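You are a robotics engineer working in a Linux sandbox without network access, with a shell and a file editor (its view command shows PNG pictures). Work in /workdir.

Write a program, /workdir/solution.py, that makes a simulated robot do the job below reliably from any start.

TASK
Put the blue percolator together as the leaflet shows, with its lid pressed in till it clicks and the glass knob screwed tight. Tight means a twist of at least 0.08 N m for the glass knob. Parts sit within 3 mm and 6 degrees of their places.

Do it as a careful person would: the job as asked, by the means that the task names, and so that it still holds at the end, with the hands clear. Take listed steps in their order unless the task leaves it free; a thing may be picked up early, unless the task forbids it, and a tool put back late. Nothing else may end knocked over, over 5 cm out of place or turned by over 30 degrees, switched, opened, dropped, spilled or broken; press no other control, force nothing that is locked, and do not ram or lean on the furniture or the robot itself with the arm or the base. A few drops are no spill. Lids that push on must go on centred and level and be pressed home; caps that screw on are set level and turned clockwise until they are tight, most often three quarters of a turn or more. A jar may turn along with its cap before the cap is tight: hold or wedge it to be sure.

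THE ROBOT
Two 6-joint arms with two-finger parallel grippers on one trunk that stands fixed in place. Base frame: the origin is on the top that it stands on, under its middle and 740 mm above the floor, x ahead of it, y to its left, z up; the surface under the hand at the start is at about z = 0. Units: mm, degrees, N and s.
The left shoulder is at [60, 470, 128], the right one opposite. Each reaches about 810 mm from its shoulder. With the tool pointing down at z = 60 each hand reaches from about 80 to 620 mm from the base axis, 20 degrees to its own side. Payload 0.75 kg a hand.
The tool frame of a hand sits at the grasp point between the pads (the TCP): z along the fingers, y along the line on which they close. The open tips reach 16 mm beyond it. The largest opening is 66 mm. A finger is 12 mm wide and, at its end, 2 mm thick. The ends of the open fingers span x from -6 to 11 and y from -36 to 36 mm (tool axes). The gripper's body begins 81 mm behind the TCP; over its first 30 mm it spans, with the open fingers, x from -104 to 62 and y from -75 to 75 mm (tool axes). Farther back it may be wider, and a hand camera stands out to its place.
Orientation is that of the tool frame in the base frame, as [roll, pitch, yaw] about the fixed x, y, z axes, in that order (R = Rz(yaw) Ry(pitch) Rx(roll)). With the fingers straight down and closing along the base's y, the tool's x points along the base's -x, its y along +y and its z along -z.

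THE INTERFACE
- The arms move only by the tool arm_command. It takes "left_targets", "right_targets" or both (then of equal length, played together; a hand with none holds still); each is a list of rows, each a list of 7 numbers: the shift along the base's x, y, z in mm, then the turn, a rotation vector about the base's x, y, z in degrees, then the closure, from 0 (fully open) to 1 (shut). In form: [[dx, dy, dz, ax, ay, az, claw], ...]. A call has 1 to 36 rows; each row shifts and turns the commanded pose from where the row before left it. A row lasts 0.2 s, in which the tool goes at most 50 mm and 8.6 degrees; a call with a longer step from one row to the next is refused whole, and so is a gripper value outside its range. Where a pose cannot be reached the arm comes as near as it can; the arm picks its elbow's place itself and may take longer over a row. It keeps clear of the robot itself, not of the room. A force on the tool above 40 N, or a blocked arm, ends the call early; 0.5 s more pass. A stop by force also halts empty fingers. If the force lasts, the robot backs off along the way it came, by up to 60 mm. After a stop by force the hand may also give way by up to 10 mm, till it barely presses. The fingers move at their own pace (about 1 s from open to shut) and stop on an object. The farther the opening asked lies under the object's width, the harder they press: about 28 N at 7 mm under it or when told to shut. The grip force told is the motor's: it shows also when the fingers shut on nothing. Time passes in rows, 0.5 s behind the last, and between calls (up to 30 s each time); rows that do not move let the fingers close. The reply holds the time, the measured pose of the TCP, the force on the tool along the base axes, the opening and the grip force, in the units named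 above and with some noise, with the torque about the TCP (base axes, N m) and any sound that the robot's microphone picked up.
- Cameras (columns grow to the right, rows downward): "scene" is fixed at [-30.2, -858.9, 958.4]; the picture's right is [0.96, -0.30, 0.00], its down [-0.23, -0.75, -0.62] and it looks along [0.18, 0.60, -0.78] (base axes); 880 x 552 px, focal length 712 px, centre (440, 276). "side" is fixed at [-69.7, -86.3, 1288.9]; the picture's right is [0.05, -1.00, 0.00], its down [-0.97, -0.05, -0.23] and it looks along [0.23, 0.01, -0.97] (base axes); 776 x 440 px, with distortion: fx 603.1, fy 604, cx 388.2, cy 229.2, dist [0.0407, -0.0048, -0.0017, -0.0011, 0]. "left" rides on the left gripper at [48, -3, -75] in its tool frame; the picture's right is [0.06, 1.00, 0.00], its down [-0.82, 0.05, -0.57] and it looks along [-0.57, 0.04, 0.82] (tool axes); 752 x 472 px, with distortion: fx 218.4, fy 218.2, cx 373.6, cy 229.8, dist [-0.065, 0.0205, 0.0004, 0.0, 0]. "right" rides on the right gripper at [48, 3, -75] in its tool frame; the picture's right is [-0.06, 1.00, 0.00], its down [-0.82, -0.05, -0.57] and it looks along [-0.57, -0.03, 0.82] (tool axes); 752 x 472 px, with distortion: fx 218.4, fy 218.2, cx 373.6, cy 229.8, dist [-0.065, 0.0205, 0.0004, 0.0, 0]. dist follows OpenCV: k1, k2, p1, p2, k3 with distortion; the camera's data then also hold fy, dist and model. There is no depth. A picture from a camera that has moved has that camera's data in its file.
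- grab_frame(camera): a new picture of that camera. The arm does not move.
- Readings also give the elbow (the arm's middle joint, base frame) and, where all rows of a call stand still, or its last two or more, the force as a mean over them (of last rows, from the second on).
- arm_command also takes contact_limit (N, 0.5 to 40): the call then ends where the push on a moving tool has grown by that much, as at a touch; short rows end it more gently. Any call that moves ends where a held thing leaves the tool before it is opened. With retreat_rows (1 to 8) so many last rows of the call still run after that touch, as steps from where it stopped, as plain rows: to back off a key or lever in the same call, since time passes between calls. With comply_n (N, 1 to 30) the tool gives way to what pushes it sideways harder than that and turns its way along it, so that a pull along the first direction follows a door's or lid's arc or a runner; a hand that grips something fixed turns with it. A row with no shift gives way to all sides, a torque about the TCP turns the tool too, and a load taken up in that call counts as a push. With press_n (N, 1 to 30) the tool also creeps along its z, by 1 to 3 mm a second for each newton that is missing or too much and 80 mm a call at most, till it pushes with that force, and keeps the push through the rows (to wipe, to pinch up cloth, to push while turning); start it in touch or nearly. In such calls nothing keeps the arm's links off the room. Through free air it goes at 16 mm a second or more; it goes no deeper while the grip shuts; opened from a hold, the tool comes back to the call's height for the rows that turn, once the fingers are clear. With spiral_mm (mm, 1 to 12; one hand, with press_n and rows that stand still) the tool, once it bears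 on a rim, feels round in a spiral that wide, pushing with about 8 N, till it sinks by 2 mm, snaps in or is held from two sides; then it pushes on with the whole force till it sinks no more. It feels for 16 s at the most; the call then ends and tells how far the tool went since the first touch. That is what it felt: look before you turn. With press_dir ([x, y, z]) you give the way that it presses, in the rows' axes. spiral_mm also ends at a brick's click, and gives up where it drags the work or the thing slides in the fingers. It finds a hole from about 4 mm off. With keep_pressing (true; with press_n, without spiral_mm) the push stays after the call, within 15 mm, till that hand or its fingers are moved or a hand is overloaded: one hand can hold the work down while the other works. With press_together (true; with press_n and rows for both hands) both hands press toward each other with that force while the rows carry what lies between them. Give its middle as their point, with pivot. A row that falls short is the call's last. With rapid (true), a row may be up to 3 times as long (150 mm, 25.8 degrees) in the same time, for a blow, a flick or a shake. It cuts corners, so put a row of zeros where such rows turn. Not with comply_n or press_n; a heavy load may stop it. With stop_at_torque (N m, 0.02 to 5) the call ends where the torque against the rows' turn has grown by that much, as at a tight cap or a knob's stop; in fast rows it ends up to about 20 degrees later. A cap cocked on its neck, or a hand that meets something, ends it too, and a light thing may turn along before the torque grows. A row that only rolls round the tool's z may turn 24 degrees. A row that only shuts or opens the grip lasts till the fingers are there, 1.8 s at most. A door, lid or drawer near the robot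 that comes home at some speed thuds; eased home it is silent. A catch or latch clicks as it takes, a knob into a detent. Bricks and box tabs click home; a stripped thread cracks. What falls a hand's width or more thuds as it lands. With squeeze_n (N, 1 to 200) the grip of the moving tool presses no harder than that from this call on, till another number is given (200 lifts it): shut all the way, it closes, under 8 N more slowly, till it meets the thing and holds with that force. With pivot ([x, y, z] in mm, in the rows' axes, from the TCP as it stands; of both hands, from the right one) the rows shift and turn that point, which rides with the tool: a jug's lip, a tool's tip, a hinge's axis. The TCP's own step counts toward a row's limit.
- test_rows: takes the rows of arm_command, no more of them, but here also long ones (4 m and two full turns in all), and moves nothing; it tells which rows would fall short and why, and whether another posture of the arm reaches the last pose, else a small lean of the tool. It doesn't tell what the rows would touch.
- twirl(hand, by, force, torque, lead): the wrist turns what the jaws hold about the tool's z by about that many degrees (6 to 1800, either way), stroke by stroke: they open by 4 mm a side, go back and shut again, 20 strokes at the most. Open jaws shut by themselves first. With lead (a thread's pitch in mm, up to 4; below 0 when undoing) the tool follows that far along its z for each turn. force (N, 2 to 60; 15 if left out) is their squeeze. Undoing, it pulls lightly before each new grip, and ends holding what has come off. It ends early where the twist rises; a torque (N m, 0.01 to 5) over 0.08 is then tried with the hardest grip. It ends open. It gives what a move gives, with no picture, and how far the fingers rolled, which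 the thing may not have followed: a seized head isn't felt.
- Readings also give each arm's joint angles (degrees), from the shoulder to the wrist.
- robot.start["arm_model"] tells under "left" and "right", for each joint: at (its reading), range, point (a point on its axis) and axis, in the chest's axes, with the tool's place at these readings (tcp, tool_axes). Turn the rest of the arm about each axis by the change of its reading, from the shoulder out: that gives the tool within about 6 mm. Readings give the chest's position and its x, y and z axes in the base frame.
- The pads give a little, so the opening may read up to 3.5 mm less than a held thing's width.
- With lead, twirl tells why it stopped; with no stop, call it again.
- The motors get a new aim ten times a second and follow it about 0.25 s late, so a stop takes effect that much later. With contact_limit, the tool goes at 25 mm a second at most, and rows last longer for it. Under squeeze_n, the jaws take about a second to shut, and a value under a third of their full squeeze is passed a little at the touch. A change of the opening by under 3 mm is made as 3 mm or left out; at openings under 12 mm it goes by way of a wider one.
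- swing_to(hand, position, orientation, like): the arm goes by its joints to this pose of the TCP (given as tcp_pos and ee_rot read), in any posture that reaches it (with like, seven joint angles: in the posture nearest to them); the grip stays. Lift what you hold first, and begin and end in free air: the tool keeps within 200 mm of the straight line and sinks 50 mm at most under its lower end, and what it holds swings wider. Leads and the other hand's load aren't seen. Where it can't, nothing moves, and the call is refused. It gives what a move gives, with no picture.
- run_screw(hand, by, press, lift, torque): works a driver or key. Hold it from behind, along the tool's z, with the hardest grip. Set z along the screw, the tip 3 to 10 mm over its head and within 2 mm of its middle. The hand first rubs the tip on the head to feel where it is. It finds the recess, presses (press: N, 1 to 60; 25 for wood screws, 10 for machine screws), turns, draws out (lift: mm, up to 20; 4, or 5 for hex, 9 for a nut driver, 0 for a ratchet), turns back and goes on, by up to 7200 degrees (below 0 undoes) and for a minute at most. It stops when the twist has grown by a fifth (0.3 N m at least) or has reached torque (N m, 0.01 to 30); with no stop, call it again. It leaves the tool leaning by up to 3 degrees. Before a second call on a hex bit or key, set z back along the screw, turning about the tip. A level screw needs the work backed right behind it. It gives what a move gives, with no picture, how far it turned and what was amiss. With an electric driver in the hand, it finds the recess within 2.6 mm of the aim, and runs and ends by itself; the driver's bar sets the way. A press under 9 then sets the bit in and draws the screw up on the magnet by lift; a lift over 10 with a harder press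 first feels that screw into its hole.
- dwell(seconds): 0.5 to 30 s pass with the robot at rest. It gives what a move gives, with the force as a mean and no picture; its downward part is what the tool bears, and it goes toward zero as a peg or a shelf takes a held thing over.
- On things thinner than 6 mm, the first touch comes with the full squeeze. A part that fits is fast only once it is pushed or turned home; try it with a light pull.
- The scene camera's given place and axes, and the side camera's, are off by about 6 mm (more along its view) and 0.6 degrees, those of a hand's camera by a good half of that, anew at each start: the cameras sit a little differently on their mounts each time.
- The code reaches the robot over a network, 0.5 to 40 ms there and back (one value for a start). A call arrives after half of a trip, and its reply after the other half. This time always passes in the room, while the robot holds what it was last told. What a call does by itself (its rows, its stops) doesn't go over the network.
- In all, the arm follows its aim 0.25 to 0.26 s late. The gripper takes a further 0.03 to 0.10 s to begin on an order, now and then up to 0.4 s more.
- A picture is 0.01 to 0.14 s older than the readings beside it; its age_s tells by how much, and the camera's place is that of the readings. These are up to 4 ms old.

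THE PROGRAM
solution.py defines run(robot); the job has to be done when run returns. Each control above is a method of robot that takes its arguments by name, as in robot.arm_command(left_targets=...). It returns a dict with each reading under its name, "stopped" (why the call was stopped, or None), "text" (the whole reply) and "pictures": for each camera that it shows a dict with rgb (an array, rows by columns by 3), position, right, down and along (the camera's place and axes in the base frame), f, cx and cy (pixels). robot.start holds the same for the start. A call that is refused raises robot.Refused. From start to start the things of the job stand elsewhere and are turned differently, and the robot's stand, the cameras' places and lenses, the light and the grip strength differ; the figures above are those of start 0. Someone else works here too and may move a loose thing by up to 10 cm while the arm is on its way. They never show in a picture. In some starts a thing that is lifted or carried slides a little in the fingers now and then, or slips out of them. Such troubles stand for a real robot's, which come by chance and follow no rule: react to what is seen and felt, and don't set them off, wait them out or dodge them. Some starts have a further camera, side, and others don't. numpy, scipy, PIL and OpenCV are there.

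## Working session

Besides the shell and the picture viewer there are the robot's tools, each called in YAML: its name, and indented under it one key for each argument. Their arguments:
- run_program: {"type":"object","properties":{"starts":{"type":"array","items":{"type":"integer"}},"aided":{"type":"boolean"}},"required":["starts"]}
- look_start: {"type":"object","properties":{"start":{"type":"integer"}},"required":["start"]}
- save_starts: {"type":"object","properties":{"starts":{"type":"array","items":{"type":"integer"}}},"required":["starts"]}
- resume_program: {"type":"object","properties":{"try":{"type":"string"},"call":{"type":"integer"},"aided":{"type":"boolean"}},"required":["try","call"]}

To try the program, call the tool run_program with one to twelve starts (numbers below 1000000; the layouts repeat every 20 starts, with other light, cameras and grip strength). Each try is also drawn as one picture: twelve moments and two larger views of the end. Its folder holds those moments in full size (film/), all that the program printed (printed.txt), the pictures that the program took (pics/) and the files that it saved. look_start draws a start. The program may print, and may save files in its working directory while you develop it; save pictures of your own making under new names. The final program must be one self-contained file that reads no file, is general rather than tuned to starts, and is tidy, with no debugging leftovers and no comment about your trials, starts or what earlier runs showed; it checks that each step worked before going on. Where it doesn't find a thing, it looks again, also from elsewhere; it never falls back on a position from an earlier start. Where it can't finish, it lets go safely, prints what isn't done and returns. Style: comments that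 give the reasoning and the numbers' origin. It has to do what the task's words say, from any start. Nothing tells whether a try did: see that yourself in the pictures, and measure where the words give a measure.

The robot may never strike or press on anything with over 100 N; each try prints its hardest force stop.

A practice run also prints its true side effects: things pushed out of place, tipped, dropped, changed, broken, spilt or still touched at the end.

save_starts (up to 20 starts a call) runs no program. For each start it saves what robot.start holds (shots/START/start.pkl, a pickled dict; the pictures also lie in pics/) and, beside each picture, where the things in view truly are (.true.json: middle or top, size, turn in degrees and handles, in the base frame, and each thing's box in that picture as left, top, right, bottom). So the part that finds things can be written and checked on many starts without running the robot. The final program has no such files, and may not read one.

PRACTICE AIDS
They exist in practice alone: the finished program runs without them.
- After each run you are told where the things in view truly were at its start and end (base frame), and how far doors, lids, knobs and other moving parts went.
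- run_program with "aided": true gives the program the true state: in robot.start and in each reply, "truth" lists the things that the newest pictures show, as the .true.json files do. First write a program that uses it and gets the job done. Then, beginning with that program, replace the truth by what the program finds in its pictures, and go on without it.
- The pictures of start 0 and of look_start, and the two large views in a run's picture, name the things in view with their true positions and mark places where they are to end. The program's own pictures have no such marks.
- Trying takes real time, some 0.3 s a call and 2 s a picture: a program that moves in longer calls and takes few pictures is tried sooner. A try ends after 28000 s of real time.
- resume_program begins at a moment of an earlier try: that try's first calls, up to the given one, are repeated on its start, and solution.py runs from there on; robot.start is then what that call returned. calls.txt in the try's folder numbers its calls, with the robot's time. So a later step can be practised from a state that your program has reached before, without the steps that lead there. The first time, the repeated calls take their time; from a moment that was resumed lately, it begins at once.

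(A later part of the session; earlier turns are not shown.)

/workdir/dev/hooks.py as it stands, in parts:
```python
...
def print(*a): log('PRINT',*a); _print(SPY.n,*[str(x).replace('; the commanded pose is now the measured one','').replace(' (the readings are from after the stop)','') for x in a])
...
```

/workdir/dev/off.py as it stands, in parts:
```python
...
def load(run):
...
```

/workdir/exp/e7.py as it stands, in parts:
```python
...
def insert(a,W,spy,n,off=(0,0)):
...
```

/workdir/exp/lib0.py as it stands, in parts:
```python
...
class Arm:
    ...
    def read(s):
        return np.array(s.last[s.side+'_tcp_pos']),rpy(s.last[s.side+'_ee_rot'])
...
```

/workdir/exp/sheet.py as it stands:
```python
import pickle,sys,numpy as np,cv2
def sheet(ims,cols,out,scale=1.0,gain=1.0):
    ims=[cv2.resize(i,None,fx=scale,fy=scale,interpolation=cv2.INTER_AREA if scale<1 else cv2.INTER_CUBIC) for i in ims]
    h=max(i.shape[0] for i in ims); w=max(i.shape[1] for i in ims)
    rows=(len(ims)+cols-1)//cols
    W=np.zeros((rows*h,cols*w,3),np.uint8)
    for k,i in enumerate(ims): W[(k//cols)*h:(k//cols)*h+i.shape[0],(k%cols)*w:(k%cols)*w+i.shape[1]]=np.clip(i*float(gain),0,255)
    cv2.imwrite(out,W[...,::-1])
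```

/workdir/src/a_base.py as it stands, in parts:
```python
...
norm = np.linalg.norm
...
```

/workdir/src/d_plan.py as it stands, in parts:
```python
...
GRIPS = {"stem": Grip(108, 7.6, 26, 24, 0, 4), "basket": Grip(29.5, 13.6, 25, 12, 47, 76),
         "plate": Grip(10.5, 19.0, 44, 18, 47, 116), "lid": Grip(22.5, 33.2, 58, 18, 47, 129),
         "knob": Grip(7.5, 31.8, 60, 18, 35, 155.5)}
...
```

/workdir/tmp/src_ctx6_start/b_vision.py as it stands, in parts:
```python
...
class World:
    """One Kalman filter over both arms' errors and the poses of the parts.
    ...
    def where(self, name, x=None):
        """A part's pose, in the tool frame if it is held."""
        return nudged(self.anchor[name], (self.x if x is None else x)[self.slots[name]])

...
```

```bash
cd /workdir && sed -n '331,$p' src/f_job.py
```

```text
        if not self.inside(arm, name):
            self.bring(arm, name, over(26), heading)
            self.check_hold(arm, name)
            self.sight(arm, "pot")
            arm.move([over(26), over(20)])
            arm.approach(over(10), world.where(name)[:3, 3], 1.5)
            self.look(arm)
            self.check_hold(arm, name)
            arm.approach(over(4), world.where(name)[:3, 3], 1.0 if name == "stem" else 0.5)
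        foot, heading = world.where(name)[:3, 3], heading_of(arm.tool[:3, 1]) - 90
        sunk = True
        if name == "stem":  # it has 18 mm of room in the mouth, but a narrow well to find in the floor
            sunk = arm.lower(seated(24), foot, 15, 1.5)
            if sunk:
                self.look(arm)
                foot = world.where(name)[:3, 3]
                arm.approach(seated(12), foot, 0.6)
        elif name in ("basket", "plate"):
            sunk = arm.lower(over(-7), foot, 2, 0.35) and arm.lower(seated(5), foot, 6, 0.8)
        if sunk:
            arm.lower(seated(-7), foot, 2, 0.5)
        if 2.5 < self.height(arm, name) - grip.seat < 9 and name != "knob":
            arm.jiggle()
            arm.lower(seated(-7), foot, 2, 1.0)
        above = self.height(arm, name) - grip.seat
        if above > (7 if name == "stem" else 3.5):  # pictures tell the thin stem's height poorly
            self.draw_out(arm, name, "stuck %.0f mm above its seat" % above)
        if name == "lid":
            self.press_home(arm, seated(-20), foot)
        self.placed[name] = grip.seat
        if name != "knob":
            self.leave(arm, name)

    def leave(self, arm, name):
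        """Lets go of a seated part, and looks whether it is within 3 mm and 6 degrees, less a margin."""
        world, tool = self.world, arm.tool
        self.let_go(arm, name)
        if name == "lid":  # pressing shifts the light pot a little
            world.doubt(world.together("pot"), [2, 2, 0, 0, 0, 0])
            for hidden in ("stem", "basket", "plate"):
                world.forget(hidden)
        self.seat(name, 2.5 * SEATED)
        self.look(arm)
        off = inverse(world.where("pot")) @ world.where(name)
        if norm(off[:2, 3]) > 2.5 or lean_of(off) > 4.5:
            if name != "lid":
                self.grasp(arm, name, inverse(tool) @ world.anchor[name], arm.width)
                del self.placed[name]
                self.draw_out(arm, name, "sat askew")
            self.doubts.append("the %s doesn't look right in its seat" % name)
        self.done.append(name)

    def press_home(self, arm, goal, foot):
        """Pushes the lid until it clicks; a push fit takes up to 25 N."""
        for _ in range(3):
            arm.lower(goal, foot, 1.5, 0.7, force=31, until=lambda: arm.clicked)
            if arm.clicked:
                return
            arm.ease()
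        self.doubts.append("the lid's click wasn't heard")

    def screw(self):
        """One stroke on the knob, which sits on its thread: from a fresh grip as far round as the wrist goes."""
        world, hold = self.world, hold_for("knob", 0, TURNING_TIP)
        if sum(step for step, _ in self.turns) > 2 * THREAD:
            raise Failed("the knob doesn't get tight")
        if not world.holder["knob"]:
            stances = {side: stance_at_pot(world, side, "knob", hold) for side in self.arms}
            side = min(stances, key=lambda s: stances[s][0])
            arm, heading = self.arms[side], stances[side][1]
            if heading is None:
                raise Failed("no arm can turn the knob")
            tool = tool_for(hold, world.where("knob")[:3, 3], heading)
            taken = inverse(tool) @ world.where("knob")
            arm.grip(GRIPS["knob"].opening)
            self.travel(arm, shifted(tool, z=overlap("knob", hold) + NEAR + 5))
            self.sight(arm, "pot")
            self.grasp(arm, "knob", taken, GRIPS["knob"].width)
            arm.lower(shifted(arm.tool, z=-10), TIP, 2, 1.0, force=PRESS)
        arm = self.arms[world.holder["knob"]]
        room, place = Room(world, but=SHAPES), (arm.tool @ world.where("knob"))[:3, 3]
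        heading = last = heading_of(arm.tool[:3, 1]) - 90
        # The carrying grip leaves room for a quarter turn, which starts the thread.
        most = 360 if self.turns else 90
        while heading - last < most and clearance_at(room, arm.side, "knob", hold, place, last - 10, KNOB_STOPS) > 8:
            last -= 10
        tight = self.twist(arm, heading, last)
        self.placed["knob"] = self.height(arm, "knob")
        self.let_go(arm, "knob")
        world.doubt(world.together("pot"), [3, 3, 0, 0, 0, 0])  # the light pot follows the hand a little
        self.seat("knob", SEATED / 2)
        if tight:
            self.done.append("knob")

    def twist(self, arm, heading, last):
        """One stroke about the knob's own axis, pressing on it; True once the knob is tight.

        The steps in which the thread runs free show how much of the torque is the wrist's friction.
        """
        world, hold = self.world, self.world.where("knob")
        foot, place = hold[:3, 3], (arm.tool @ hold)[:3, 3]
        lowest = carried(world.where("lid"), SHAPES["lid"].height * UP)[2] + 2  # for the fingertips
        while heading > last + 1:
            steps, torques = np.reshape(self.turns, (-1, 2)).T
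            free = np.median(torques[:20]) if len(torques) > 3 else 0.05
            snug = steps.sum() > THREAD - 40 or (len(torques) > 1 and torques[-2:].mean() > free + 0.06)
            step = min(8.0 if snug else 15.0, heading - last)
            place[2] = self.height(arm, "knob")
            fix = arm.sideways(place - carried(arm.tool, foot), 2.0 if snug else 0.9)
            sink = (arm.drag + (FIRM if snug else PRESS) - arm.force) / STIFFNESS / 2 + PITCH * step / 360
            fix[2] = -np.clip(sink, -0.8, 1.5 * (carried(arm.tool, TIP)[2] > lowest))
            parts = np.linspace(0, 1, int(step / 4) + 2)
            arc = [world.reading_for(arm.side, tool_for(hold, place, heading - k * step)) for k in parts]
            arm.send([nudged(arm.aim, gap_between(arc[0], T) + k * np.r_[fix, 0, 0, 0])
                      for k, T in zip(parts[1:], arc[1:])])
            heading -= step
            readings = [arm.torque]
            while len(readings) < 4 and np.mean(readings) > free + TIGHT - 0.02:  # one reading is noisy by 0.03 N m
                arm.send([arm.aim])
                readings.append(arm.torque)
            self.turns.append((step, np.mean(readings)))
            # A torque that stays a little lower through four steps is as sure; the pot then turns along.
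            lasting = len(torques) > 4 and np.mean([*torques[-3:], np.mean(readings)]) > free + TIGHT - 0.02
            if lasting or np.mean(readings) > free + TIGHT:
                if steps.sum() < THREAD - 90:
                    self.doubts.append("the knob got tight early, so it may be cocked")
                return True
        return False

    # ------------------------------------------------------------ the whole

    def recover(self):
        """After a setback: gives up what has left the fingers or may have been knocked, and draws the hands up."""
        for name in self.upset - set(self.placed):
            if name in self.world.anchor and not self.world.holder[name]:
                self.lose(name, SHAPES[name].middle(self.world.where(name)))
        for arm in self.arms.values():
            name = self.held(arm)
            if name in self.placed:
                self.let_go(arm, name)
                self.seat(name)
            elif name and arm.emptied:
                self.lose(name, arm.tool[:3, 3])
            if not self.held(arm) and arm.claw == 1:
                arm.grip(arm.gap + 10)
            if arm.tool[2, 3] < 200:
                arm.rise(min(70.0, 210 - arm.tool[2, 3]))

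    def advance(self, name):
        """Takes a part one leg further: to a spot on the top, into its seat, or one stroke down its thread."""
        world, spot = self.world, None
        self.find("pot")
        if name in self.placed:
            return self.screw() if name == "knob" else self.done.append(name)
        self.find(name)
        if not world.holder[name]:
            leg = plan(world, name, self.failed) if stands(world, world.where(name)) else None
            leg = leg or plan_rescue(world, name, world.where(name), self.failed)
            if not leg:
                raise Failed("no arm can take the %s where it is" % name)
            spot = leg.spot
            self.failed.append(leg.key)
            self.pick(name, leg)
            self.failed.clear()
        arm = self.arms[world.holder[name]]
        heading = stance_at_pot(world, arm.side, name, world.where(name))[1]
        if spot is None and heading is not None:
            self.fit(arm, name, heading)
        else:
            self.put_down(arm, name, spot)

    def add(self, name):
        """Gets one part into its place, starting afresh from what is known after each setback."""
        shaken = False
        for arm in self.arms.values():
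            arm.clicked = False
        for _ in range(24):  # an untroubled part takes up to five legs
            try:
                if shaken:
                    self.recover()
                shaken = False
                self.advance(name)
            except Setback as what:
                print("Setback: %s." % what)
                shaken = True
            if name in self.done:
                return
        raise Failed("too many setbacks with the " + name)

    def finish(self, arm):
        """Puts down what the hand still holds, and takes it out of the way."""
        for _ in range(3):
            try:
                if name := self.held(arm):
                    self.recover()
                    if self.held(arm):
                        self.put_down(arm, name, None)
                return self.park(arm)
            except (Setback, Failed, arm.robot.Refused) as what:
                print("Setback: %s." % what)


def run(robot):
    job = Job(robot)
    try:
        for name in GRIPS:
            job.add(name)
    except (Failed, robot.Refused) as why:
        print("Stopped: %s." % why)
    for arm in job.arms.values():
        job.finish(arm)
    left = ["the %s isn't in place" % name for name in GRIPS if name not in job.done] + job.doubts
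    print("Not done: %s." % "; ".join(left) if left else "The percolator is put together.")
```

```bash
cd /workdir && cat dev/hooks.py && cat exp/e12.py && cat exp/none.py && cat tmp/ed.py && cat dev/c.py && cat dev/sh.py && cat dev/off.py && ls runs | tail -30 && df -h . | tail -1
```

```text
# ======== development hooks (not part of the final program)
import pickle, time, os, copy, traceback
np.set_printoptions(precision=1,suppress=True,linewidth=200)
NAMES={'percolator pot':'pot','pump stem':'stem','percolator basket':'basket','spreader plate':'plate','percolator lid':'lid','glass knob':'knob','leaflet':'leaflet'}
LOG=[]
def log(*a): LOG.append('%4d '%SPY.n+' '.join(str(x) for x in a))
class Spy:
    def __init__(s,robot):
        global SPY; SPY=s
        s.r=robot; s.start=robot.start; s.Refused=robot.Refused; s.n=0; s.truth={}; s.calls=[]; s.shots=[]; s.states=[]; s.note(robot.start); s.t=0
        if not {'left','right'}<=set(robot.start.get('pictures',{})) or 'left_tcp_pos' not in robot.start:
            s.start=dict(robot.dwell(seconds=.5)); s.start['pictures']={}; s.n=3
            for c in ('left','right'): r=robot.grab_frame(camera=c); s.note(r); s.start['pictures'].update(r['pictures'])
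    def note(s,r):
        s.fresh=set()
        for t in r.get('truth') or []:
            if t['name'] in NAMES: s.truth[NAMES[t['name']]]=t; s.fresh.add(NAMES[t['name']])
    def __getattr__(s,name):
        f=getattr(s.r,name)
        def g(**kw):
            r=f(**kw); s.n+=1; s.note(r); s.t=r.get('t',s.t)
            s.calls.append((s.n,name,kw,{k:v for k,v in r.items() if k!='pictures'}))
            if name!='grab_frame':
                extra=[l for l in r['text'].split('\n') if not l.startswith(('t:','left_','right_','chest','left joints allow','right joints allow','stops so far'))]
                if r.get('stopped') or extra: log('   !!',r.get('stopped'),' | '.join(extra)[:300])
            return r
        return g
def dev_draw(shot,ms,tag,n):
    im=((shot.rgb/255)**.75*255).astype(np.uint8); z=2
    out=cv2.resize(im[:430,126:626],None,fx=z,fy=z,interpolation=cv2.INTER_CUBIC)
    for name,m,ok in ms:
        if m.count:
            for q in m.project(m.shift)[0]: cv2.circle(out,tuple(np.round(((q-[126,0]+.5)*z-.5)*16).astype(int)),14,(255,0,0) if ok else (255,255,0),-1,cv2.LINE_AA,4)
    out=out[::-1,::-1].copy()
    t='%d %s '%(n,tag)+' '.join('%s %.2f'%(a,m.share) for a,m,ok in ms if m.count)
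    cv2.putText(out,t,(4,24),0,.8,(0,0,0),4); cv2.putText(out,t,(4,24),0,.8,(255,255,0),2)
    os.makedirs('dbg',exist_ok=True); cv2.imwrite('dbg/%04d.jpg'%n,out[...,::-1],[1,85])
def tr(n):
    t=SPY.truth.get(n); return '' if not t else '{%s %s t%s y%.0f z%s}'%(n,t['centre'][:2],t['tilt'],t['yaw'],t['foot_top_z'][0])
MS=[]; STACK=[]
_match,_accept=World.match,World.accept
def match_(self,shot,name,last=None):
    m=_match(self,shot,name,last); MS.append([name,m,False]); return m
def accept_(self,m):
    _accept(self,m)
    for e in MS:
        if e[1] is m: e[2]=True
World.match,World.accept=match_,accept_
_look=Job.look
def look_(self,arm,fingers=False):
    W=self.world; MS.clear(); before=copy.deepcopy((W.x,W.P,W.anchor,W.holder,W.leaflet,W.handles,W.on))
    s=_look(self,arm,fingers); h=self.held(arm); tag=STACK[-1] if STACK else ''
    log('  look',' '.join('%s%s %.2f/%d/s%.0f'%('' if ok else '~',n,m.share,m.count,m.surprise) for n,m,ok in MS if m.count and (n!='tool' or not ok)),
        ('| hand %s lean %s gap %.1f %s'%(W.where(h)[:3,3],np.degrees(W.where(h)[:2,2]),arm.gap,tr(h))) if h else '')
    dev_draw(s,list(MS),tag,SPY.n); SPY.shots.append((SPY.n,tag,arm.side,s.mount,s.gap,before,copy.deepcopy(SPY.truth)))
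    return s
Job.look=look_
def traced(cls,name,after=None,save=False):
    f=getattr(cls,name)
    def g(self,*a,**k):
        if cls is Job and name!='find': log(name,*[x.side if isinstance(x,Arm) else (x.side,polar(x.side,x.tool).round(),type(x.grip).__name__,x.spot) if isinstance(x,Leg) else x for x in a if not(isinstance(x,np.ndarray) and x.ndim>1)]); STACK.append(name)
        if save: SPY.states.append((SPY.n,name,dev_state(self)))
        n=SPY.n
        try: r=f(self,*a,**k)
        finally:
            if cls is Job and name!='find': STACK.pop()
        if after and SPY.n>n: after(self,r,SPY.n-n,*a)
        return r
    setattr(cls,name,g)
def dev_state(job):
    W=job.world
    return copy.deepcopy(dict(world=W.__dict__,job={k:v for k,v in job.__dict__.items() if k not in('world','arms')},arms={s:{k:v for k,v in a.__dict__.items() if k not in('robot','world')} for s,a in job.arms.items()}))
def dev_restore(job,run,n):
    st=[s for s in pickle.load(open('/workdir/runs/%s/calls.pkl'%run,'rb'))[2] if s[0]==n][0][2]
    job.world.__dict__.update(st['world']); job.__dict__.update(st['job'])
    for s,a in job.arms.items(): a.__dict__.update(st['arms'][s])
def found(job,r,k,name):
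    W=job.world; log('found',' '.join('%s %s'%(n,(W.where(n)[:2,3]-SPY.truth[n]['centre'][:2]) if n in SPY.truth else W.where(n)[:2,3]) for n in W.anchor if not W.holder[n]),'handle',list(W.handles)[:1],'leaflet',None if W.leaflet is None else W.leaflet[:2,3],tr('pot'))
traced(Job,'find',found)
for n_ in ('pick','fit','put_down','screw','recover','press_home','add','seek','hunt'): traced(Job,n_,save=True)
traced(Job,'leave',lambda j,r,k,arm,n:log('  seat',j.world.where(n)[:3,3]-j.world.where('pot')[:3,3],'lean %.1f'%lean_of(j.world.where(n)),tr(n),tr('pot')))
traced(Job,'inspect',lambda j,r,k,n,p:log('  located %.2f'%r[0],*(() if r[1] is None else (SHAPES[n].middle(r[1]),'lean %.0f az %.0f'%(lean_of(r[1]),heading_of(r[1][:3,2])))),tr(n)))
traced(Arm,'approach',lambda a,r,k,goal,pt,w:log('  approach',k,'calls',a.miss(goal,pt),'drag %.1f'%a.drag))
traced(Arm,'lower',lambda a,r,k,goal,pt,*x:log('  lower',r,k,'calls',a.miss(goal,pt),'F %.1f drag %.1f'%(a.force,a.drag)))
_twist=Job.twist
def twist_(self,arm,*a):
    k=len(SPY.calls); r=_twist(self,arm,*a); C=[c[3] for c in SPY.calls[k:] if c[1]=='arm_command']
    log('  twist',r,'\n        tq',' '.join('%d'%round(100*c[arm.side+'_wrist_torque'][2]) for c in C),'\n        Fz',' '.join('%.0f'%c[arm.side+'_ft_force'][2] for c in C),'\n        z ',' '.join('%.1f'%c[arm.side+'_tcp_pos'][2] for c in C),'gap',arm.gap)
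    if SPY.truth: SPY.grab_frame(camera=arm.side); log('   ',tr('knob'),tr('lid'),tr('pot'))
    return r
Job.twist=twist_
_ps=plan_setting
def plan_setting(world,arm,name,wanted):
    r=_ps(world,arm,name,wanted); log('  setting',r,polar(arm.side,tool_for(leaning(name,world.where(name),r[2]),r[0],r[1])).round()); return r
_print=print
def print(*a): log('PRINT',*a); _print(SPY.n,*[str(x).replace('; the commanded pose is now the measured one','').replace(' (the readings are from after the stop)','') for x in a])
_run=run
def run(robot):
    spy=Spy(robot); t0=time.time()
    try: _run(spy)
    except Exception: log(traceback.format_exc()); _print(traceback.format_exc()[-600:])
    finally:
        _print('calls',spy.n,'t',spy.t,'real %.0f'%(time.time()-t0))
        open('log.txt','w').write('\n'.join(LOG)+'\n'); pickle.dump((spy.calls,spy.shots,spy.states),open('calls.pkl','wb'))
# drops each part once, somewhere on its way to the pot, to practise the recovery
class Flip:
    def __init__(s,k,v): s.k,s.v=k,v
    def __float__(s): s.k-=1; return 1.0 if s.k>=0 else s.v
DROPPED=set(); _bring=Job.bring
def bring(self,arm,name,above,heading):
    if name in DROPPED: return _bring(self,arm,name,above,heading)
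    DROPPED.add(name); rng=np.random.default_rng(int(abs(above[0,3])*100)); wide=min(66,arm.gap+14)
    if rng.uniform()<{'stem':.6,'knob':.6}.get(name,0):
        tools=self.way_to(arm,shifted(above,z=25))[1]; k=rng.integers(1,max(2,len(tools)-3)); arm.claw=Flip(k,1-wide/66)
        try: arm.follow(tools[:k+3])
        finally: arm.claw=1-wide/66
    else:
        _bring(self,arm,name,above,heading)
        arm.move([shifted(above,*(arm.tool[:3,3]-above[:3,3])*rng.uniform(.1,1.3))]); arm.grip(wide)
    arm.rise(30); arm.grip(0); SPY.grab_frame(camera='side'); print('DROPPED',tr(name),'from',arm.tool[:3,3])
    raise Setback('dropped')
Job.bring=bring

def sub(path,*pairs):
    s=open(path).read()
    for a,b in zip(pairs[::2],pairs[1::2]):
        if isinstance(a,tuple):
            i=s.index(a[0]); j=s.index(a[1],i) if a[1] else len(s); s=s[:i]+b+s[j:]
        else:
            assert s.count(a)==1,(s.count(a),a); s=s.replace(a,b)
    open(path,'w').write(s)
# print calls a..b of a run: rows' sum, reading change, force
import sys,glob,pickle,numpy as np
np.set_printoptions(precision=1,suppress=True,linewidth=220)
run=sorted(glob.glob('/workdir/runs/'+sys.argv[1]+'*'))[-1]; C=pickle.load(open(run+'/calls.pkl','rb'))[0]; a,b=int(sys.argv[2]),int(sys.argv[3])
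for n,name,kw,r in C:
    if a<=n<=b and name=='arm_command':
        s='left' if 'left_targets' in kw else 'right'; R=np.array(kw[s+'_targets'])
        print(n,s[0],len(R),R[:,:6].sum(0),'->',np.array(r[s+'_tcp_pos']),np.array(r[s+'_ee_rot']),'q',np.array(r[s+'_joint angles'])[[0,1,3,4,5,6]],'F',np.array(r[s+'_ft_force']),'g',r[s+'_finger_gap'],r['stopped'] or '')
import sys,glob,cv2
sys.path.insert(0,'/workdir/exp'); from sheet import sheet
run=sorted(glob.glob('/workdir/runs/'+sys.argv[1]+'*'))[-1]; F=sorted(glob.glob(run+'/dbg/*.jpg'))
sel=sys.argv[2:]
if sel and '-' in sel[0]: a,b=map(int,sel[0].split('-')); F=[f for f in F if a<=int(f[-8:-4])<=b]
elif sel: F=[f for f in F if str(int(f[-8:-4])) in sel]
cols=1 if len(F)==1 else 2 if len(F)<=4 else 3 if len(F)<=9 else 4
sheet([cv2.imread(f)[...,::-1] for f in F],cols,'/workdir/tmp/a.png',scale=min(1,1.5/cols)); print(len(F))
# offline helpers
import sys,glob,pickle,time,os
os.environ.setdefault('OMP_NUM_THREADS','1'); os.environ.setdefault('OPENBLAS_NUM_THREADS','1')
sys.path.insert(0,'/workdir/exp')
exec(compile(''.join(open(f).read() for f in sorted(glob.glob('/workdir/src/*.py'))),'all_src','exec'))
from sheet import sheet
np.set_printoptions(precision=2,suppress=True,linewidth=200)
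NAMES={'percolator pot':'pot','pump stem':'stem','percolator basket':'basket','spreader plate':'plate','percolator lid':'lid','glass knob':'knob','leaflet':'leaflet'}
def load(run):
    L=pickle.load(open(f'/workdir/runs/{run}/log.pkl','rb')); M={}
    for sd in ('left','right'):
        A=[inverse(read_pose(l['state'],sd))@camera_pose(l['pictures'][sd]) for l in L if sd in l['pictures']]
        if A: A=np.mean(A,0); M[sd]=pose(A[:3,3],nearest_rotation(A[:3,:3]))
    S=[]
    for l in L:
        c=list(l['pictures'])[0]
        s=Shot(l['pictures'][c],c,M[c],l['state'][c+'_finger_gap']) if c in M else None; S.append(s)
    T={NAMES[t['name']]:t for l in L for t in l.get('truth',[])}
    import json
    for f in glob.glob('/workdir/shots/%d/pics/*.true.json'%(int(run.split('start')[1])%20)):
        for t in json.load(open(f))['things']: T.setdefault(NAMES[t['name']],t)
    return S,T
def draw(shot,ms,crop=None,zoom=3,gam=.7,mask=False):
    im=((shot.rgb/255)**gam*255).astype(np.uint8)
    if mask: im[shot.free==0]=im[shot.free==0]//2+np.array([0,60,0],np.uint8)
    P=[m.project(m.shift)[0] for m in ms]
    if crop is None and sum(map(len,P)):
        A=np.vstack(P); c=(A.min(0)+A.max(0))/2; h=max(np.ptp(A,axis=0).max()/2+8,24); crop=(c[0]-h,c[1]-h,2*h,2*h); zoom=200/h
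    if crop is None: crop=(176,0,400,400); zoom=1
    x0,y0,w,h=crop
    out=cv2.warpAffine(im,np.array([[zoom,0,-x0*zoom],[0,zoom,-y0*zoom]],float),(int(round(w*zoom)),int(round(h*zoom))),flags=cv2.INTER_CUBIC)
    for p in P:
        for q in p: cv2.circle(out,tuple(np.round((q-[x0,y0])*zoom*16).astype(int)),16,(255,0,0),-1,cv2.LINE_AA,4)
    return out
def label(im,t):
    cv2.putText(im,t,(4,16),0,.5,(0,0,0),3); cv2.putText(im,t,(4,16),0,.5,(255,255,0),1); return im
import json
def picture(run,n,cam):
    f=f'/workdir/runs/{run}/pics/%03d_{cam}'%n; p=json.load(open(f+'.json')); p['rgb']=cv2.imread(f+'.png')[...,::-1]; return p
def load2(run,want=lambda n,tag:True):
    out=[]; calls,shots=pickle.load(open(f'/workdir/runs/{run}/calls.pkl','rb'))[:2]
    files=sorted(k for k in (int(os.path.basename(f).split('_')[0]) for f in glob.glob(f'/workdir/runs/{run}/pics/*.png')) if k)
    grabs=[c[0] for c in calls if c[1]=='grab_frame']; file=dict(zip(grabs[::-1],files[::-1]))
    for n,tag,side,mount,gap,before,truth in shots:
        if not want(n,tag): continue
        k=max(c[0] for c in calls if c[1]=='grab_frame' and c[0]<=n and c[2]['camera']==side)
        s=Shot(picture(run,file[k],side),side,mount,gap); W=World(); W.x,W.P,W.anchor,W.holder,W.leaflet=before[:5]; W.on=before[6] if len(before)>6 else {n:'pot' if not W.holder[n] and W.where(n)[2,3]>2 else None for n in W.anchor}; W.mask_fingers(s)
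        s.n,s.tag,s.W,s.truth,s.run=n,tag,W,truth,run; out.append(s)
    return out
023_start4
023_start5
023_start8
023_start9
024_start13
024_start17
024_start2
024_start7
024_start8
024_start9
025_start60
025_start61
025_start63
025_start64
025_start65
025_start68
025_start69
025_start71
025_start72
025_start74
025_start78
025_start79
026_start60
026_start61
026_start63
026_start64
026_start65
026_start68
026_start69
026_start71
/dev/vda        252G  4.8G   77G   6% /
```

```bash
cd /workdir && ls runs/026_start63 && head -5 runs/026_start63/calls.txt | cut -c1-300 && cat runs/026_start63/printed.txt | cut -c1-200 | head -50
```

```text
calls.pkl
calls.txt
dbg
film
film.png
pics
printed.txt
solution.py
1 3.0 s arm_command
2 3.7 s arm_command
3 3.8 s grab_frame
4 6.8 s arm_command
5 7.6 s arm_command
74 DROPPED {stem [257.0, 194.0] t0 y-24 z4.0} from [253.  196.7 316.2]
74 Setback: dropped.
108 Setback: the left arm stopped: stopped in row 23 (left hand): the force on the tool passed its limit at 51 N (the readings are from after the stop); the commanded pose is now the measured one.
208 Setback: the basket isn't where it was.
248 DROPPED {basket [256.0, 178.0] t79 y-175 z13.0} from [256.2 181.6 237.7]
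248 Setback: dropped.
273 Setback: the left arm stopped: stopped in row 16 (left hand): the force on the tool passed its limit at 81 N (the readings are from after the stop); the commanded pose is now the measured one.
360 Setback: the left arm stopped: stopped in row 12 (left hand): the force on the tool passed its limit at 69 N (the readings are from after the stop); the commanded pose is now the measured one.
447 Setback: the left arm stopped: stopped in row 12 (left hand): the force on the tool passed its limit at 62 N (the readings are from after the stop); the commanded pose is now the measured one.
530 Setback: the left arm stopped: stopped in row 12 (left hand): the force on the tool passed its limit at 50 N (the readings are from after the stop); the commanded pose is now the measured one.
630 Setback: the left arm stopped: stopped in row 31 (left hand): the force on the tool passed its limit at 58 N (the readings are from after the stop); the commanded pose is now the measured one.
718 Setback: the left arm stopped: stopped in row 12 (left hand): the force on the tool passed its limit at 49 N (the readings are from after the stop); the commanded pose is now the measured one.
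805 Setback: the left arm stopped: stopped in row 12 (left hand): the force on the tool passed its limit at 62 N (the readings are from after the stop); the commanded pose is now the measured one.
892 Setback: the left arm stopped: stopped in row 12 (left hand): the force on the tool passed its limit at 49 N (the readings are from after the stop); the commanded pose is now the measured one.
979 Setback: the left arm stopped: stopped in row 12 (left hand): the force on the tool passed its limit at 51 N (the readings are from after the stop); the commanded pose is now the measured one.
1079 Setback: the left arm stopped: stopped in row 32 (left hand): the force on the tool passed its limit at 54 N (the readings are from after the stop); the commanded pose is now the measured one.
1081 Setback: the left arm stopped: stopped in row 3 (left hand): the force on the tool passed its limit at 40 N (the readings are from after the stop); the commanded pose is now the measured one.
1168 Setback: the left arm stopped: stopped in row 12 (left hand): the force on the tool passed its limit at 57 N (the readings are from after the stop); the commanded pose is now the measured one.
1255 Setback: the left arm stopped: stopped in row 12 (left hand): the force on the tool passed its limit at 66 N (the readings are from after the stop); the commanded pose is now the measured one.
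1342 Setback: the left arm stopped: stopped in row 12 (left hand): the force on the tool passed its limit at 58 N (the readings are from after the stop); the commanded pose is now the measured one.
1425 Setback: the left arm stopped: stopped in row 12 (left hand): the force on the tool passed its limit at 55 N (the readings are from after the stop); the commanded pose is now the measured one.
1508 Setback: the left arm stopped: stopped in row 12 (left hand): the force on the tool passed its limit at 54 N (the readings are from after the stop); the commanded pose is now the measured one.
1595 Setback: the left arm stopped: stopped in row 11 (left hand): the force on the tool passed its limit at 58 N (the readings are from after the stop); the commanded pose is now the measured one.
1678 Setback: the left arm stopped: stopped in row 12 (left hand): the force on the tool passed its limit at 62 N (the readings are from after the stop); the commanded pose is now the measured one.
1778 Setback: the left arm stopped: stopped in row 31 (left hand): the force on the tool passed its limit at 65 N (the readings are from after the stop); the commanded pose is now the measured one.
1871 Setback: the left arm stopped: stopped in row 12 (left hand): the force on the tool passed its limit at 46 N (the readings are from after the stop); the commanded pose is now the measured one.
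1958 Setback: the left arm stopped: stopped in row 12 (left hand): the force on the tool passed its limit at 59 N (the readings are from after the stop); the commanded pose is now the measured one.
2041 Setback: the left arm stopped: stopped in row 12 (left hand): the force on the tool passed its limit at 50 N (the readings are from after the stop); the commanded pose is now the measured one.
2041 Stopped: too many setbacks with the basket.
2042 Not done: the basket isn't in place; the plate isn't in place; the lid isn't in place; the knob isn't in place.
calls 2042 t 3194.8 real 4763
Traceback (most recent call last):
  File "solution.py", line 2049, in run
    pickle.dump((spy.calls,spy.shots,spy.states),open('calls.pkl','wb')); open('log.txt','w').write('\n'.join(LOG)+'\n')
    ~~~~~~~~~~~^^^^^^^^^^^^^^^^^^^^^^^^^^^^^^^^^^^^^^^^^^^^^^^^^^^^^^^^^
_pickle.PicklingError: Can't pickle <class '<run_path>.Grip'>: import of module '<run_path>' failed
```

```bash
cd /workdir && for s in 61 65 68; do echo == $s; cat runs/026_start$s/printed.txt | cut -c1-170 | head -60; done
```

```text
== 61
67 DROPPED {stem [255.0, 254.0] t99 y177 z-24.0} from [232.5 140.  321.6]
67 Setback: dropped.
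293 DROPPED {basket [241.0, 3.0] t5 y-156 z133.0} from [229.8   9.  240.9]
293 Setback: dropped.
427 DROPPED {plate [237.0, -10.0] t3 y-18 z132.0} from [230.3  -8.4 227. ]
427 Setback: dropped.
542 DROPPED {lid [272.0, -131.0] t180 y43 z0.0} from [235.3 -22.7 225.1]
542 Setback: dropped.
596 Setback: the right arm stopped: stopped in row 3 (right hand): the held thing left the tool; the commanded pose is now the measured one.
636 Setback: the fingers closed to 0 mm, which isn't the lid.
703 Setback: the right hand doesn't get to its place.
874 Setback: the fingers met something above the knob.
913 Setback: the fingers met something above the knob.
969 Setback: the right arm stopped: stopped in row 2 (right hand): the force on the tool passed its limit at 40 N (the readings are from after the stop); the commanded po
1045 DROPPED {knob [40.0, -307.0] t155 y17 z-7.0} from [ 146.4 -141.   129.7]
1045 Setback: dropped.
1087 Setback: the knob isn't where it was.
1142 Setback: the pot isn't where it was.
1259 Stopped: can't find the pot.
1261 Setback: the left arm stopped: stopped in row 10 (left hand): the force on the tool passed its limit at 49 N (the readings are from after the stop); the commanded po
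1264 Setback: the left arm stopped: stopped in row 5 (left hand): the force on the tool passed its limit at 64 N (the readings are from after the stop); the commanded pos
1267 Setback: the left arm stopped: stopped in row 5 (left hand): the force on the tool passed its limit at 48 N (the readings are from after the stop); the commanded pos
1267 Not done: the knob isn't in place.
calls 1267 t 1592.8 real 3170
Traceback (most recent call last):
  File "solution.py", line 2049, in run
    pickle.dump((spy.calls,spy.shots,spy.states),open('calls.pkl','wb')); open('log.txt','w').write('\n'.join(LOG)+'\n')
    ~~~~~~~~~~~^^^^^^^^^^^^^^^^^^^^^^^^^^^^^^^^^^^^^^^^^^^^^^^^^^^^^^^^^
_pickle.PicklingError: Can't pickle <class '<run_path>.Pinch'>: import of module '<run_path>' failed
== 65
68 DROPPED {stem [310.0, -144.0] t99 y-91 z-30.0} from [ 222.4 -137.5  323. ]
68 Setback: dropped.
448 DROPPED {basket [179.0, -71.0] t180 y147 z0.0} from [ 213.8 -192.1  247.7]
448 Setback: dropped.
801 DROPPED {plate [224.0, -211.0] t5 y-57 z129.0} from [ 226.  -209.9  223.5]
801 Setback: dropped.
920 DROPPED {lid [431.0, -113.0] t163 y-151 z-14.0} from [ 271.4 -213.3  220.3]
920 Setback: dropped.
987 Setback: the fingers closed to 0 mm, which isn't the lid.
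1202 DROPPED {knob [176.0, -356.0] t180 y108 z0.0} from [ 225.1 -320.6  239.8]
1202 Setback: dropped.
1235 Setback: the right arm stopped: out of reach.
1265 Setback: the right arm stopped: out of reach.
1301 Setback: the right arm stopped: out of reach.
1451 Setback: the pot isn't where it was.
1567 Stopped: can't find the pot.
1568 Setback: the right arm stopped: stopped in row 9 (right hand): the force on the tool passed its limit at 70 N (the readings are from after the stop); the commanded p
1571 Setback: the right arm stopped: stopped in row 5 (right hand): the force on the tool passed its limit at 50 N (the readings are from after the stop); the commanded p
1574 Setback: the right arm stopped: stopped in row 5 (right hand): the force on the tool passed its limit at 48 N (the readings are from after the stop); the commanded p
1574 Not done: the knob isn't in place.
calls 1574 t 1819.0 real 3355
Traceback (most recent call last):
  File "solution.py", line 2049, in run
    pickle.dump((spy.calls,spy.shots,spy.states),open('calls.pkl','wb')); open('log.txt','w').write('\n'.join(LOG)+'\n')
    ~~~~~~~~~~~^^^^^^^^^^^^^^^^^^^^^^^^^^^^^^^^^^^^^^^^^^^^^^^^^^^^^^^^^
_pickle.PicklingError: Can't pickle <class '<run_path>.Pinch'>: import of module '<run_path>' failed
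== 68
125 DROPPED {stem [222.0, -168.0] t0 y33 z4.0} from [ 222.1 -170.3  318.6]
125 Setback: dropped.
288 DROPPED {basket [219.0, -157.0] t56 y-118 z102.0} from [ 219.6 -153.6  244.2]
288 Setback: dropped.
545 DROPPED {plate [158.0, 274.0] t0 y-173 z0.0} from [ 208.7 -123.   219.8]
545 Setback: dropped.
872 Setback: the right arm stopped: stopped in row 6 (right hand): the held thing left the tool; the commanded pose is now the measured one.
923 Setback: the right arm stopped: stopped in row 3 (right hand): the held thing left the tool; the commanded pose is now the measured one.
1047 DROPPED {lid [630.0, -103.0] t0 y146 z0.0} from [ 266.2 -153.3  233.6]
1047 Setback: dropped.
1291 Setback: the right arm stopped: stopped in row 14 (right hand): the held thing left the tool; the commanded pose is now the measured one.
1352 Setback: the right arm stopped: stopped in row 2 (right hand): the held thing left the tool; the commanded pose is now the measured one.
1404 Setback: the right arm stopped: stopped in row 10 (right hand): the held thing left the tool; the commanded pose is now the measured one.
1452 Setback: the right arm stopped: stopped in row 10 (right hand): the held thing left the tool; the commanded pose is now the measured one.
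1576 DROPPED {knob [5919.0, 10606.0] t78 y-19 z-60763.0} from [ 212.8 -188.7  234. ]
1576 Setback: dropped.
1604 Setback: the knob isn't where it was.
1631 Setback: the knob isn't where it was.
1690 Setback: the pot isn't where it was.
1806 Stopped: can't find the pot.
1807 Setback: the right arm stopped: stopped in row 9 (right hand): the force on the tool passed its limit at 51 N (the readings are from after the stop); the commanded p
1810 Setback: the right arm stopped: stopped in row 5 (right hand): the force on the tool passed its limit at 66 N (the readings are from after the stop); the commanded p
1813 Setback: the right arm stopped: stopped in row 5 (right hand): the force on the tool passed its limit at 49 N (the readings are from after the stop); the commanded p
1813 Not done: the knob isn't in place.
calls 1813 t 2133.2 real 3649
Traceback (most recent call last):
  File "solution.py", line 2049, in run
    pickle.dump((spy.calls,spy.shots,spy.states),open('calls.pkl','wb')); open('log.txt','w').write('\n'.join(LOG)+'\n')
    ~~~~~~~~~~~^^^^^^^^^^^^^^^^^^^^^^^^^^^^^^^^^^^^^^^^^^^^^^^^^^^^^^^^^
_pickle.PicklingError: Can't pickle <class '<run_path>.Grip'>: import of module '<run_path>' failed
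```

```bash
cd /workdir && python3 - <<'E'
import json,glob,os,numpy as np
calls=[l.split() for l in open('runs/026_start63/calls.txt')]
grabs=[int(c[0]) for c in calls if c[3]=='grab_frame']
files=sorted((int(os.path.basename(f).split('_')[0]),f) for f in glob.glob('runs/026_start63/pics/*.json') if 'true' not in f)
files=[f for f in files if f[0]]
print(len(grabs),len(files))
for g,(k,f) in zip(grabs[::-1],files[::-1]):
    if 250<g<455: print(g,os.path.basename(f),json.load(open(f))['position'])
E
ls runs/026_start63/film
```

```text
520 520
453 495_left.json [187.8, 321.0, 391.4]
450 492_left.json [245.8, 403.5, 392.9]
444 486_right.json [89.5, -270.7, 397.0]
441 483_right.json [315.5, -245.6, 394.5]
438 480_right.json [245.5, -392.0, 396.8]
435 477_right.json [219.9, -368.4, 392.6]
432 473_right.json [263.3, -484.7, 390.8]
429 470_right.json [230.6, -584.4, 393.4]
425 466_left.json [33.1, 274.4, 393.6]
422 463_left.json [184.9, 319.6, 399.5]
419 460_left.json [196.0, 107.4, 383.4]
416 457_left.json [334.2, 275.6, 391.8]
413 454_left.json [244.9, 400.7, 393.4]
409 449_right.json [269.5, -117.1, 171.4]
405 445_right.json [171.3, -138.6, 174.5]
401 441_right.json [103.1, -60.8, 172.1]
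395 435_left.json [226.3, 64.3, 172.9]
391 430_left.json [249.6, 189.6, 263.8]
387 426_left.json [371.6, 161.9, 173.2]
382 421_left.json [178.3, 155.4, 308.3]
378 417_left.json [220.1, 247.3, 308.8]
374 412_left.json [319.8, 256.4, 307.7]
369 407_left.json [31.2, 274.2, 391.5]
366 404_left.json [185.8, 320.6, 391.3]
363 401_left.json [243.9, 403.2, 391.1]
357 394_right.json [88.6, -270.5, 397.5]
354 391_right.json [315.4, -245.2, 393.3]
351 388_right.json [244.3, -392.3, 396.1]
348 385_right.json [221.4, -369.6, 391.9]
345 382_right.json [265.3, -484.9, 393.2]
342 379_right.json [230.5, -585.3, 392.4]
338 374_left.json [33.8, 276.5, 395.8]
335 371_left.json [184.4, 319.8, 397.7]
332 368_left.json [193.0, 106.1, 387.7]
329 365_left.json [332.0, 275.4, 390.4]
326 362_left.json [243.9, 401.0, 394.6]
322 357_right.json [266.2, -117.2, 169.8]
318 353_right.json [167.9, -140.0, 175.8]
314 349_right.json [101.7, -62.9, 172.3]
308 342_left.json [228.2, 64.7, 173.1]
304 338_left.json [249.6, 188.0, 264.5]
300 334_left.json [370.4, 161.5, 174.8]
295 328_left.json [177.3, 154.9, 308.3]
291 324_left.json [218.8, 247.1, 308.5]
287 320_left.json [318.8, 256.9, 307.3]
282 314_left.json [31.4, 273.5, 392.2]
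279 311_left.json [187.4, 320.7, 395.1]
276 308_left.json [243.9, 402.3, 393.9]
271 302_left.json [178.0, 154.9, 307.3]
267 298_left.json [220.4, 246.5, 306.9]
263 294_left.json [318.7, 257.1, 308.1]
258 289_left.json [33.9, 273.3, 390.9]
255 285_left.json [188.3, 318.6, 393.0]
252 282_left.json [247.9, 399.3, 391.9]
00_0s.png
01_77s.png
02_170s.png
03_268s.png
04_433s.png
05_846s.png
06_1044s.png
07_1426s.png
08_1754s.png
09_2163s.png
10_2959s.png
11_3195s.png
```

View /workdir/runs/026_start63/film.png

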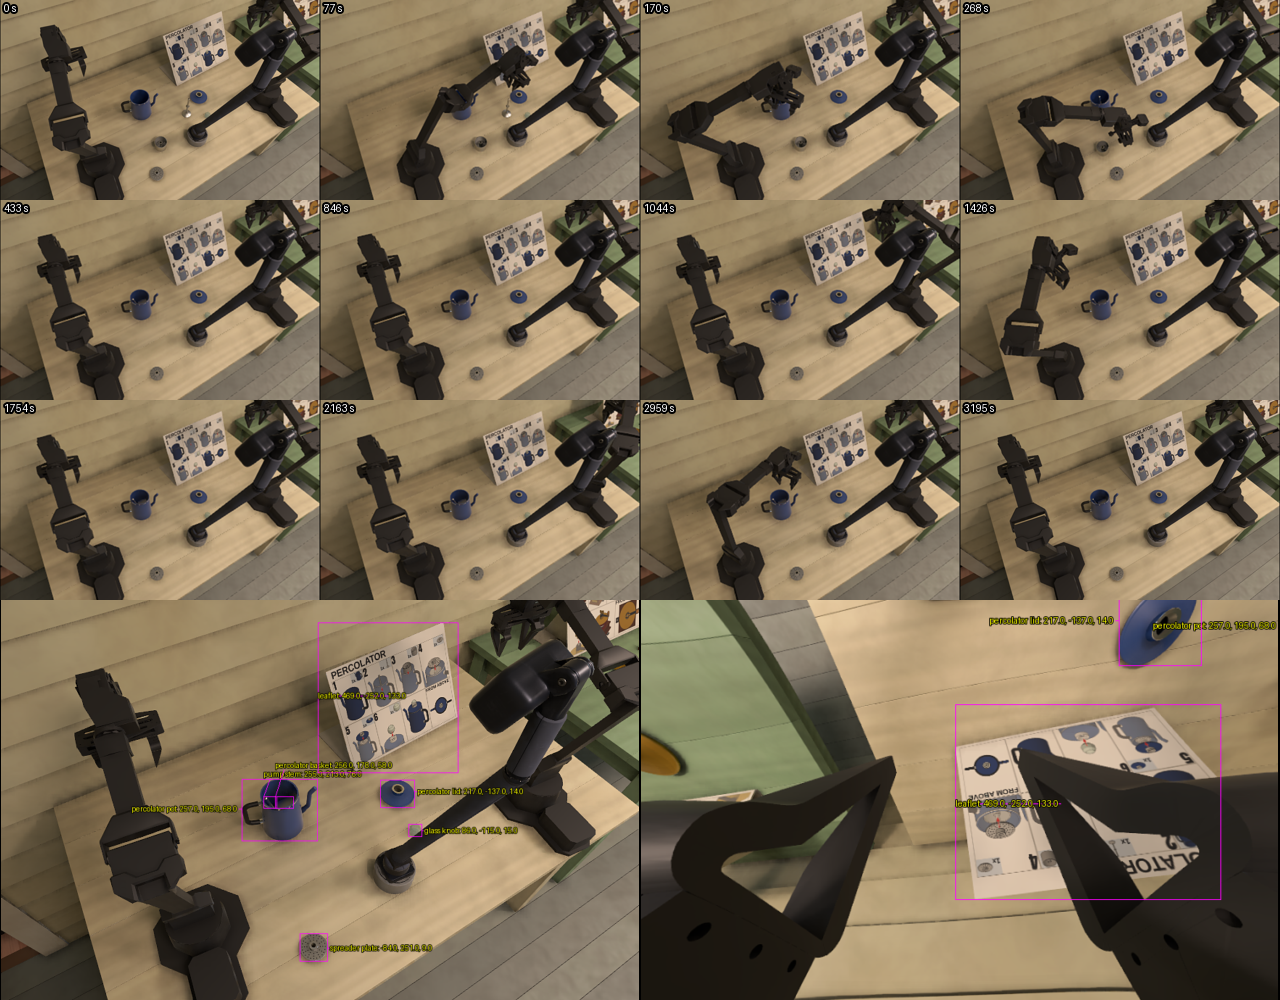

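```bash
cd /workdir && cat > dev/stale.py <<'E'
# for each look: parts whose believed place is >20 mm from a fresh truth
import sys,glob,pickle,numpy as np
exec(open('/workdir/dev/off.py').read())
for run in sorted(sum([glob.glob('/workdir/runs/'+a+'*') for a in sys.argv[1:]],[])):
    try: calls,shots,states=pickle.load(open(run+'/calls.pkl','rb'))
    except Exception as e: continue
    adds=[s[0] for s in states if s[1]=='add']; C={c[0]:c for c in calls}; out={}
    for n,tag,side,mount,gap,before,truth in shots:
        W=World(); W.x,W.P,W.anchor,W.holder=before[:4]
        tgt=list(GRIPS)[sum(a<=n for a in adds)-1]
        for name in W.anchor:
            if W.holder[name] or name not in truth or W.where(name)[2,3]>3: continue
            d=norm(W.where(name)[:2,3]-truth[name]['centre'][:2])
            if d>20: out.setdefault((name,round(d,-1)),[]).append('%d%s:%s'%(n,tag[:3],tgt[:3]))
    print(run[-11:],{k:(v if len(v)<4 else v[:2]+['..%d..'%len(v)]+v[-1:]) for k,v in out.items()})
E
python3 dev/stale.py 020 022 025 | sed 's/np.float64//g'
```

```text
/020_start2 {}
020_start44 {}
020_start45 {('basket', (70.0)): ['115pic:bas']}
020_start48 {}
020_start49 {}
020_start50 {('basket', (50.0)): ['121pic:bas'], ('lid', (20.0)): ['459pic:lid']}
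020_start51 {}
020_start54 {('stem', (70.0)): ['40pic:ste'], ('plate', (50.0)): ['40pic:ste', '43see:ste', '..19..', '180pic:bas'], ('basket', (60.0)): ['40pic:ste', '43see:ste', '..12..', '192pic:bas'], ('stem', (20.0)): ['48pic:ste'], ('basket', (50.0)): ['145pic:bas', '158pic:bas', '..4..', '180pic:bas'], ('plate', (30.0)): ['186see:bas', '192pic:bas', '..18..', '409pic:pla'], ('basket', (70.0)): ['195pic:bas'], ('plate', (20.0)): ['202see:bas'], ('plate', (40.0)): ['206see:bas', '212pic:bas', '..6..', '242put:bas'], ('basket', (40.0)): ['215pic:bas', '233pic:bas', '..4..', '269pic:bas'], ('basket', (30.0)): ['272pic:bas', '288pic:bas']}
020_start55 {}
020_start56 {}
020_start58 {}
020_start59 {}
/022_start2 {}
022_start50 {}
022_start55 {}
022_start56 {}
/022_start6 {}
/022_start7 {}
025_start60 {('basket', (90.0)): ['121pic:bas']}
025_start61 {}
025_start63 {('knob', (50.0)): ['312pic:kno']}
025_start64 {}
025_start65 {}
025_start68 {}
025_start69 {}
025_start71 {}
025_start72 {('basket', (50.0)): ['126pic:bas']}
025_start74 {}
025_start78 {}
025_start79 {}
```

```bash
cd /workdir && python3 - <<'E'
import sys,cv2,json,numpy as np
sys.path.insert(0,'exp'); from sheet import sheet
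ims=[]
for k in range(20):
    im=cv2.imread(f'shots/{k}/pics/000_side.png')[...,::-1].copy(); j=json.load(open(f'shots/{k}/pics/000_side.json'))
    R=np.array([j['right'],j['down'],j['along']]); p=np.array(j['position'])
    def px(P):
        q=R@(np.array(P)-p); return (int(j['cx']+j['f']*q[0]/q[2]),int(j['cy']+j['f']*q[1]/q[2]))
    c=[(-160,-760,0),(610,-760,0),(610,620,0),(-160,620,0)]
    for a,b in zip(c,c[1:]+c[:1]): cv2.line(im,px(a),px(b),(255,0,0),2)
    ims.append(im)
sheet(ims,4,'tmp/a.png',scale=.5)
E
```

```text
(no output)
```

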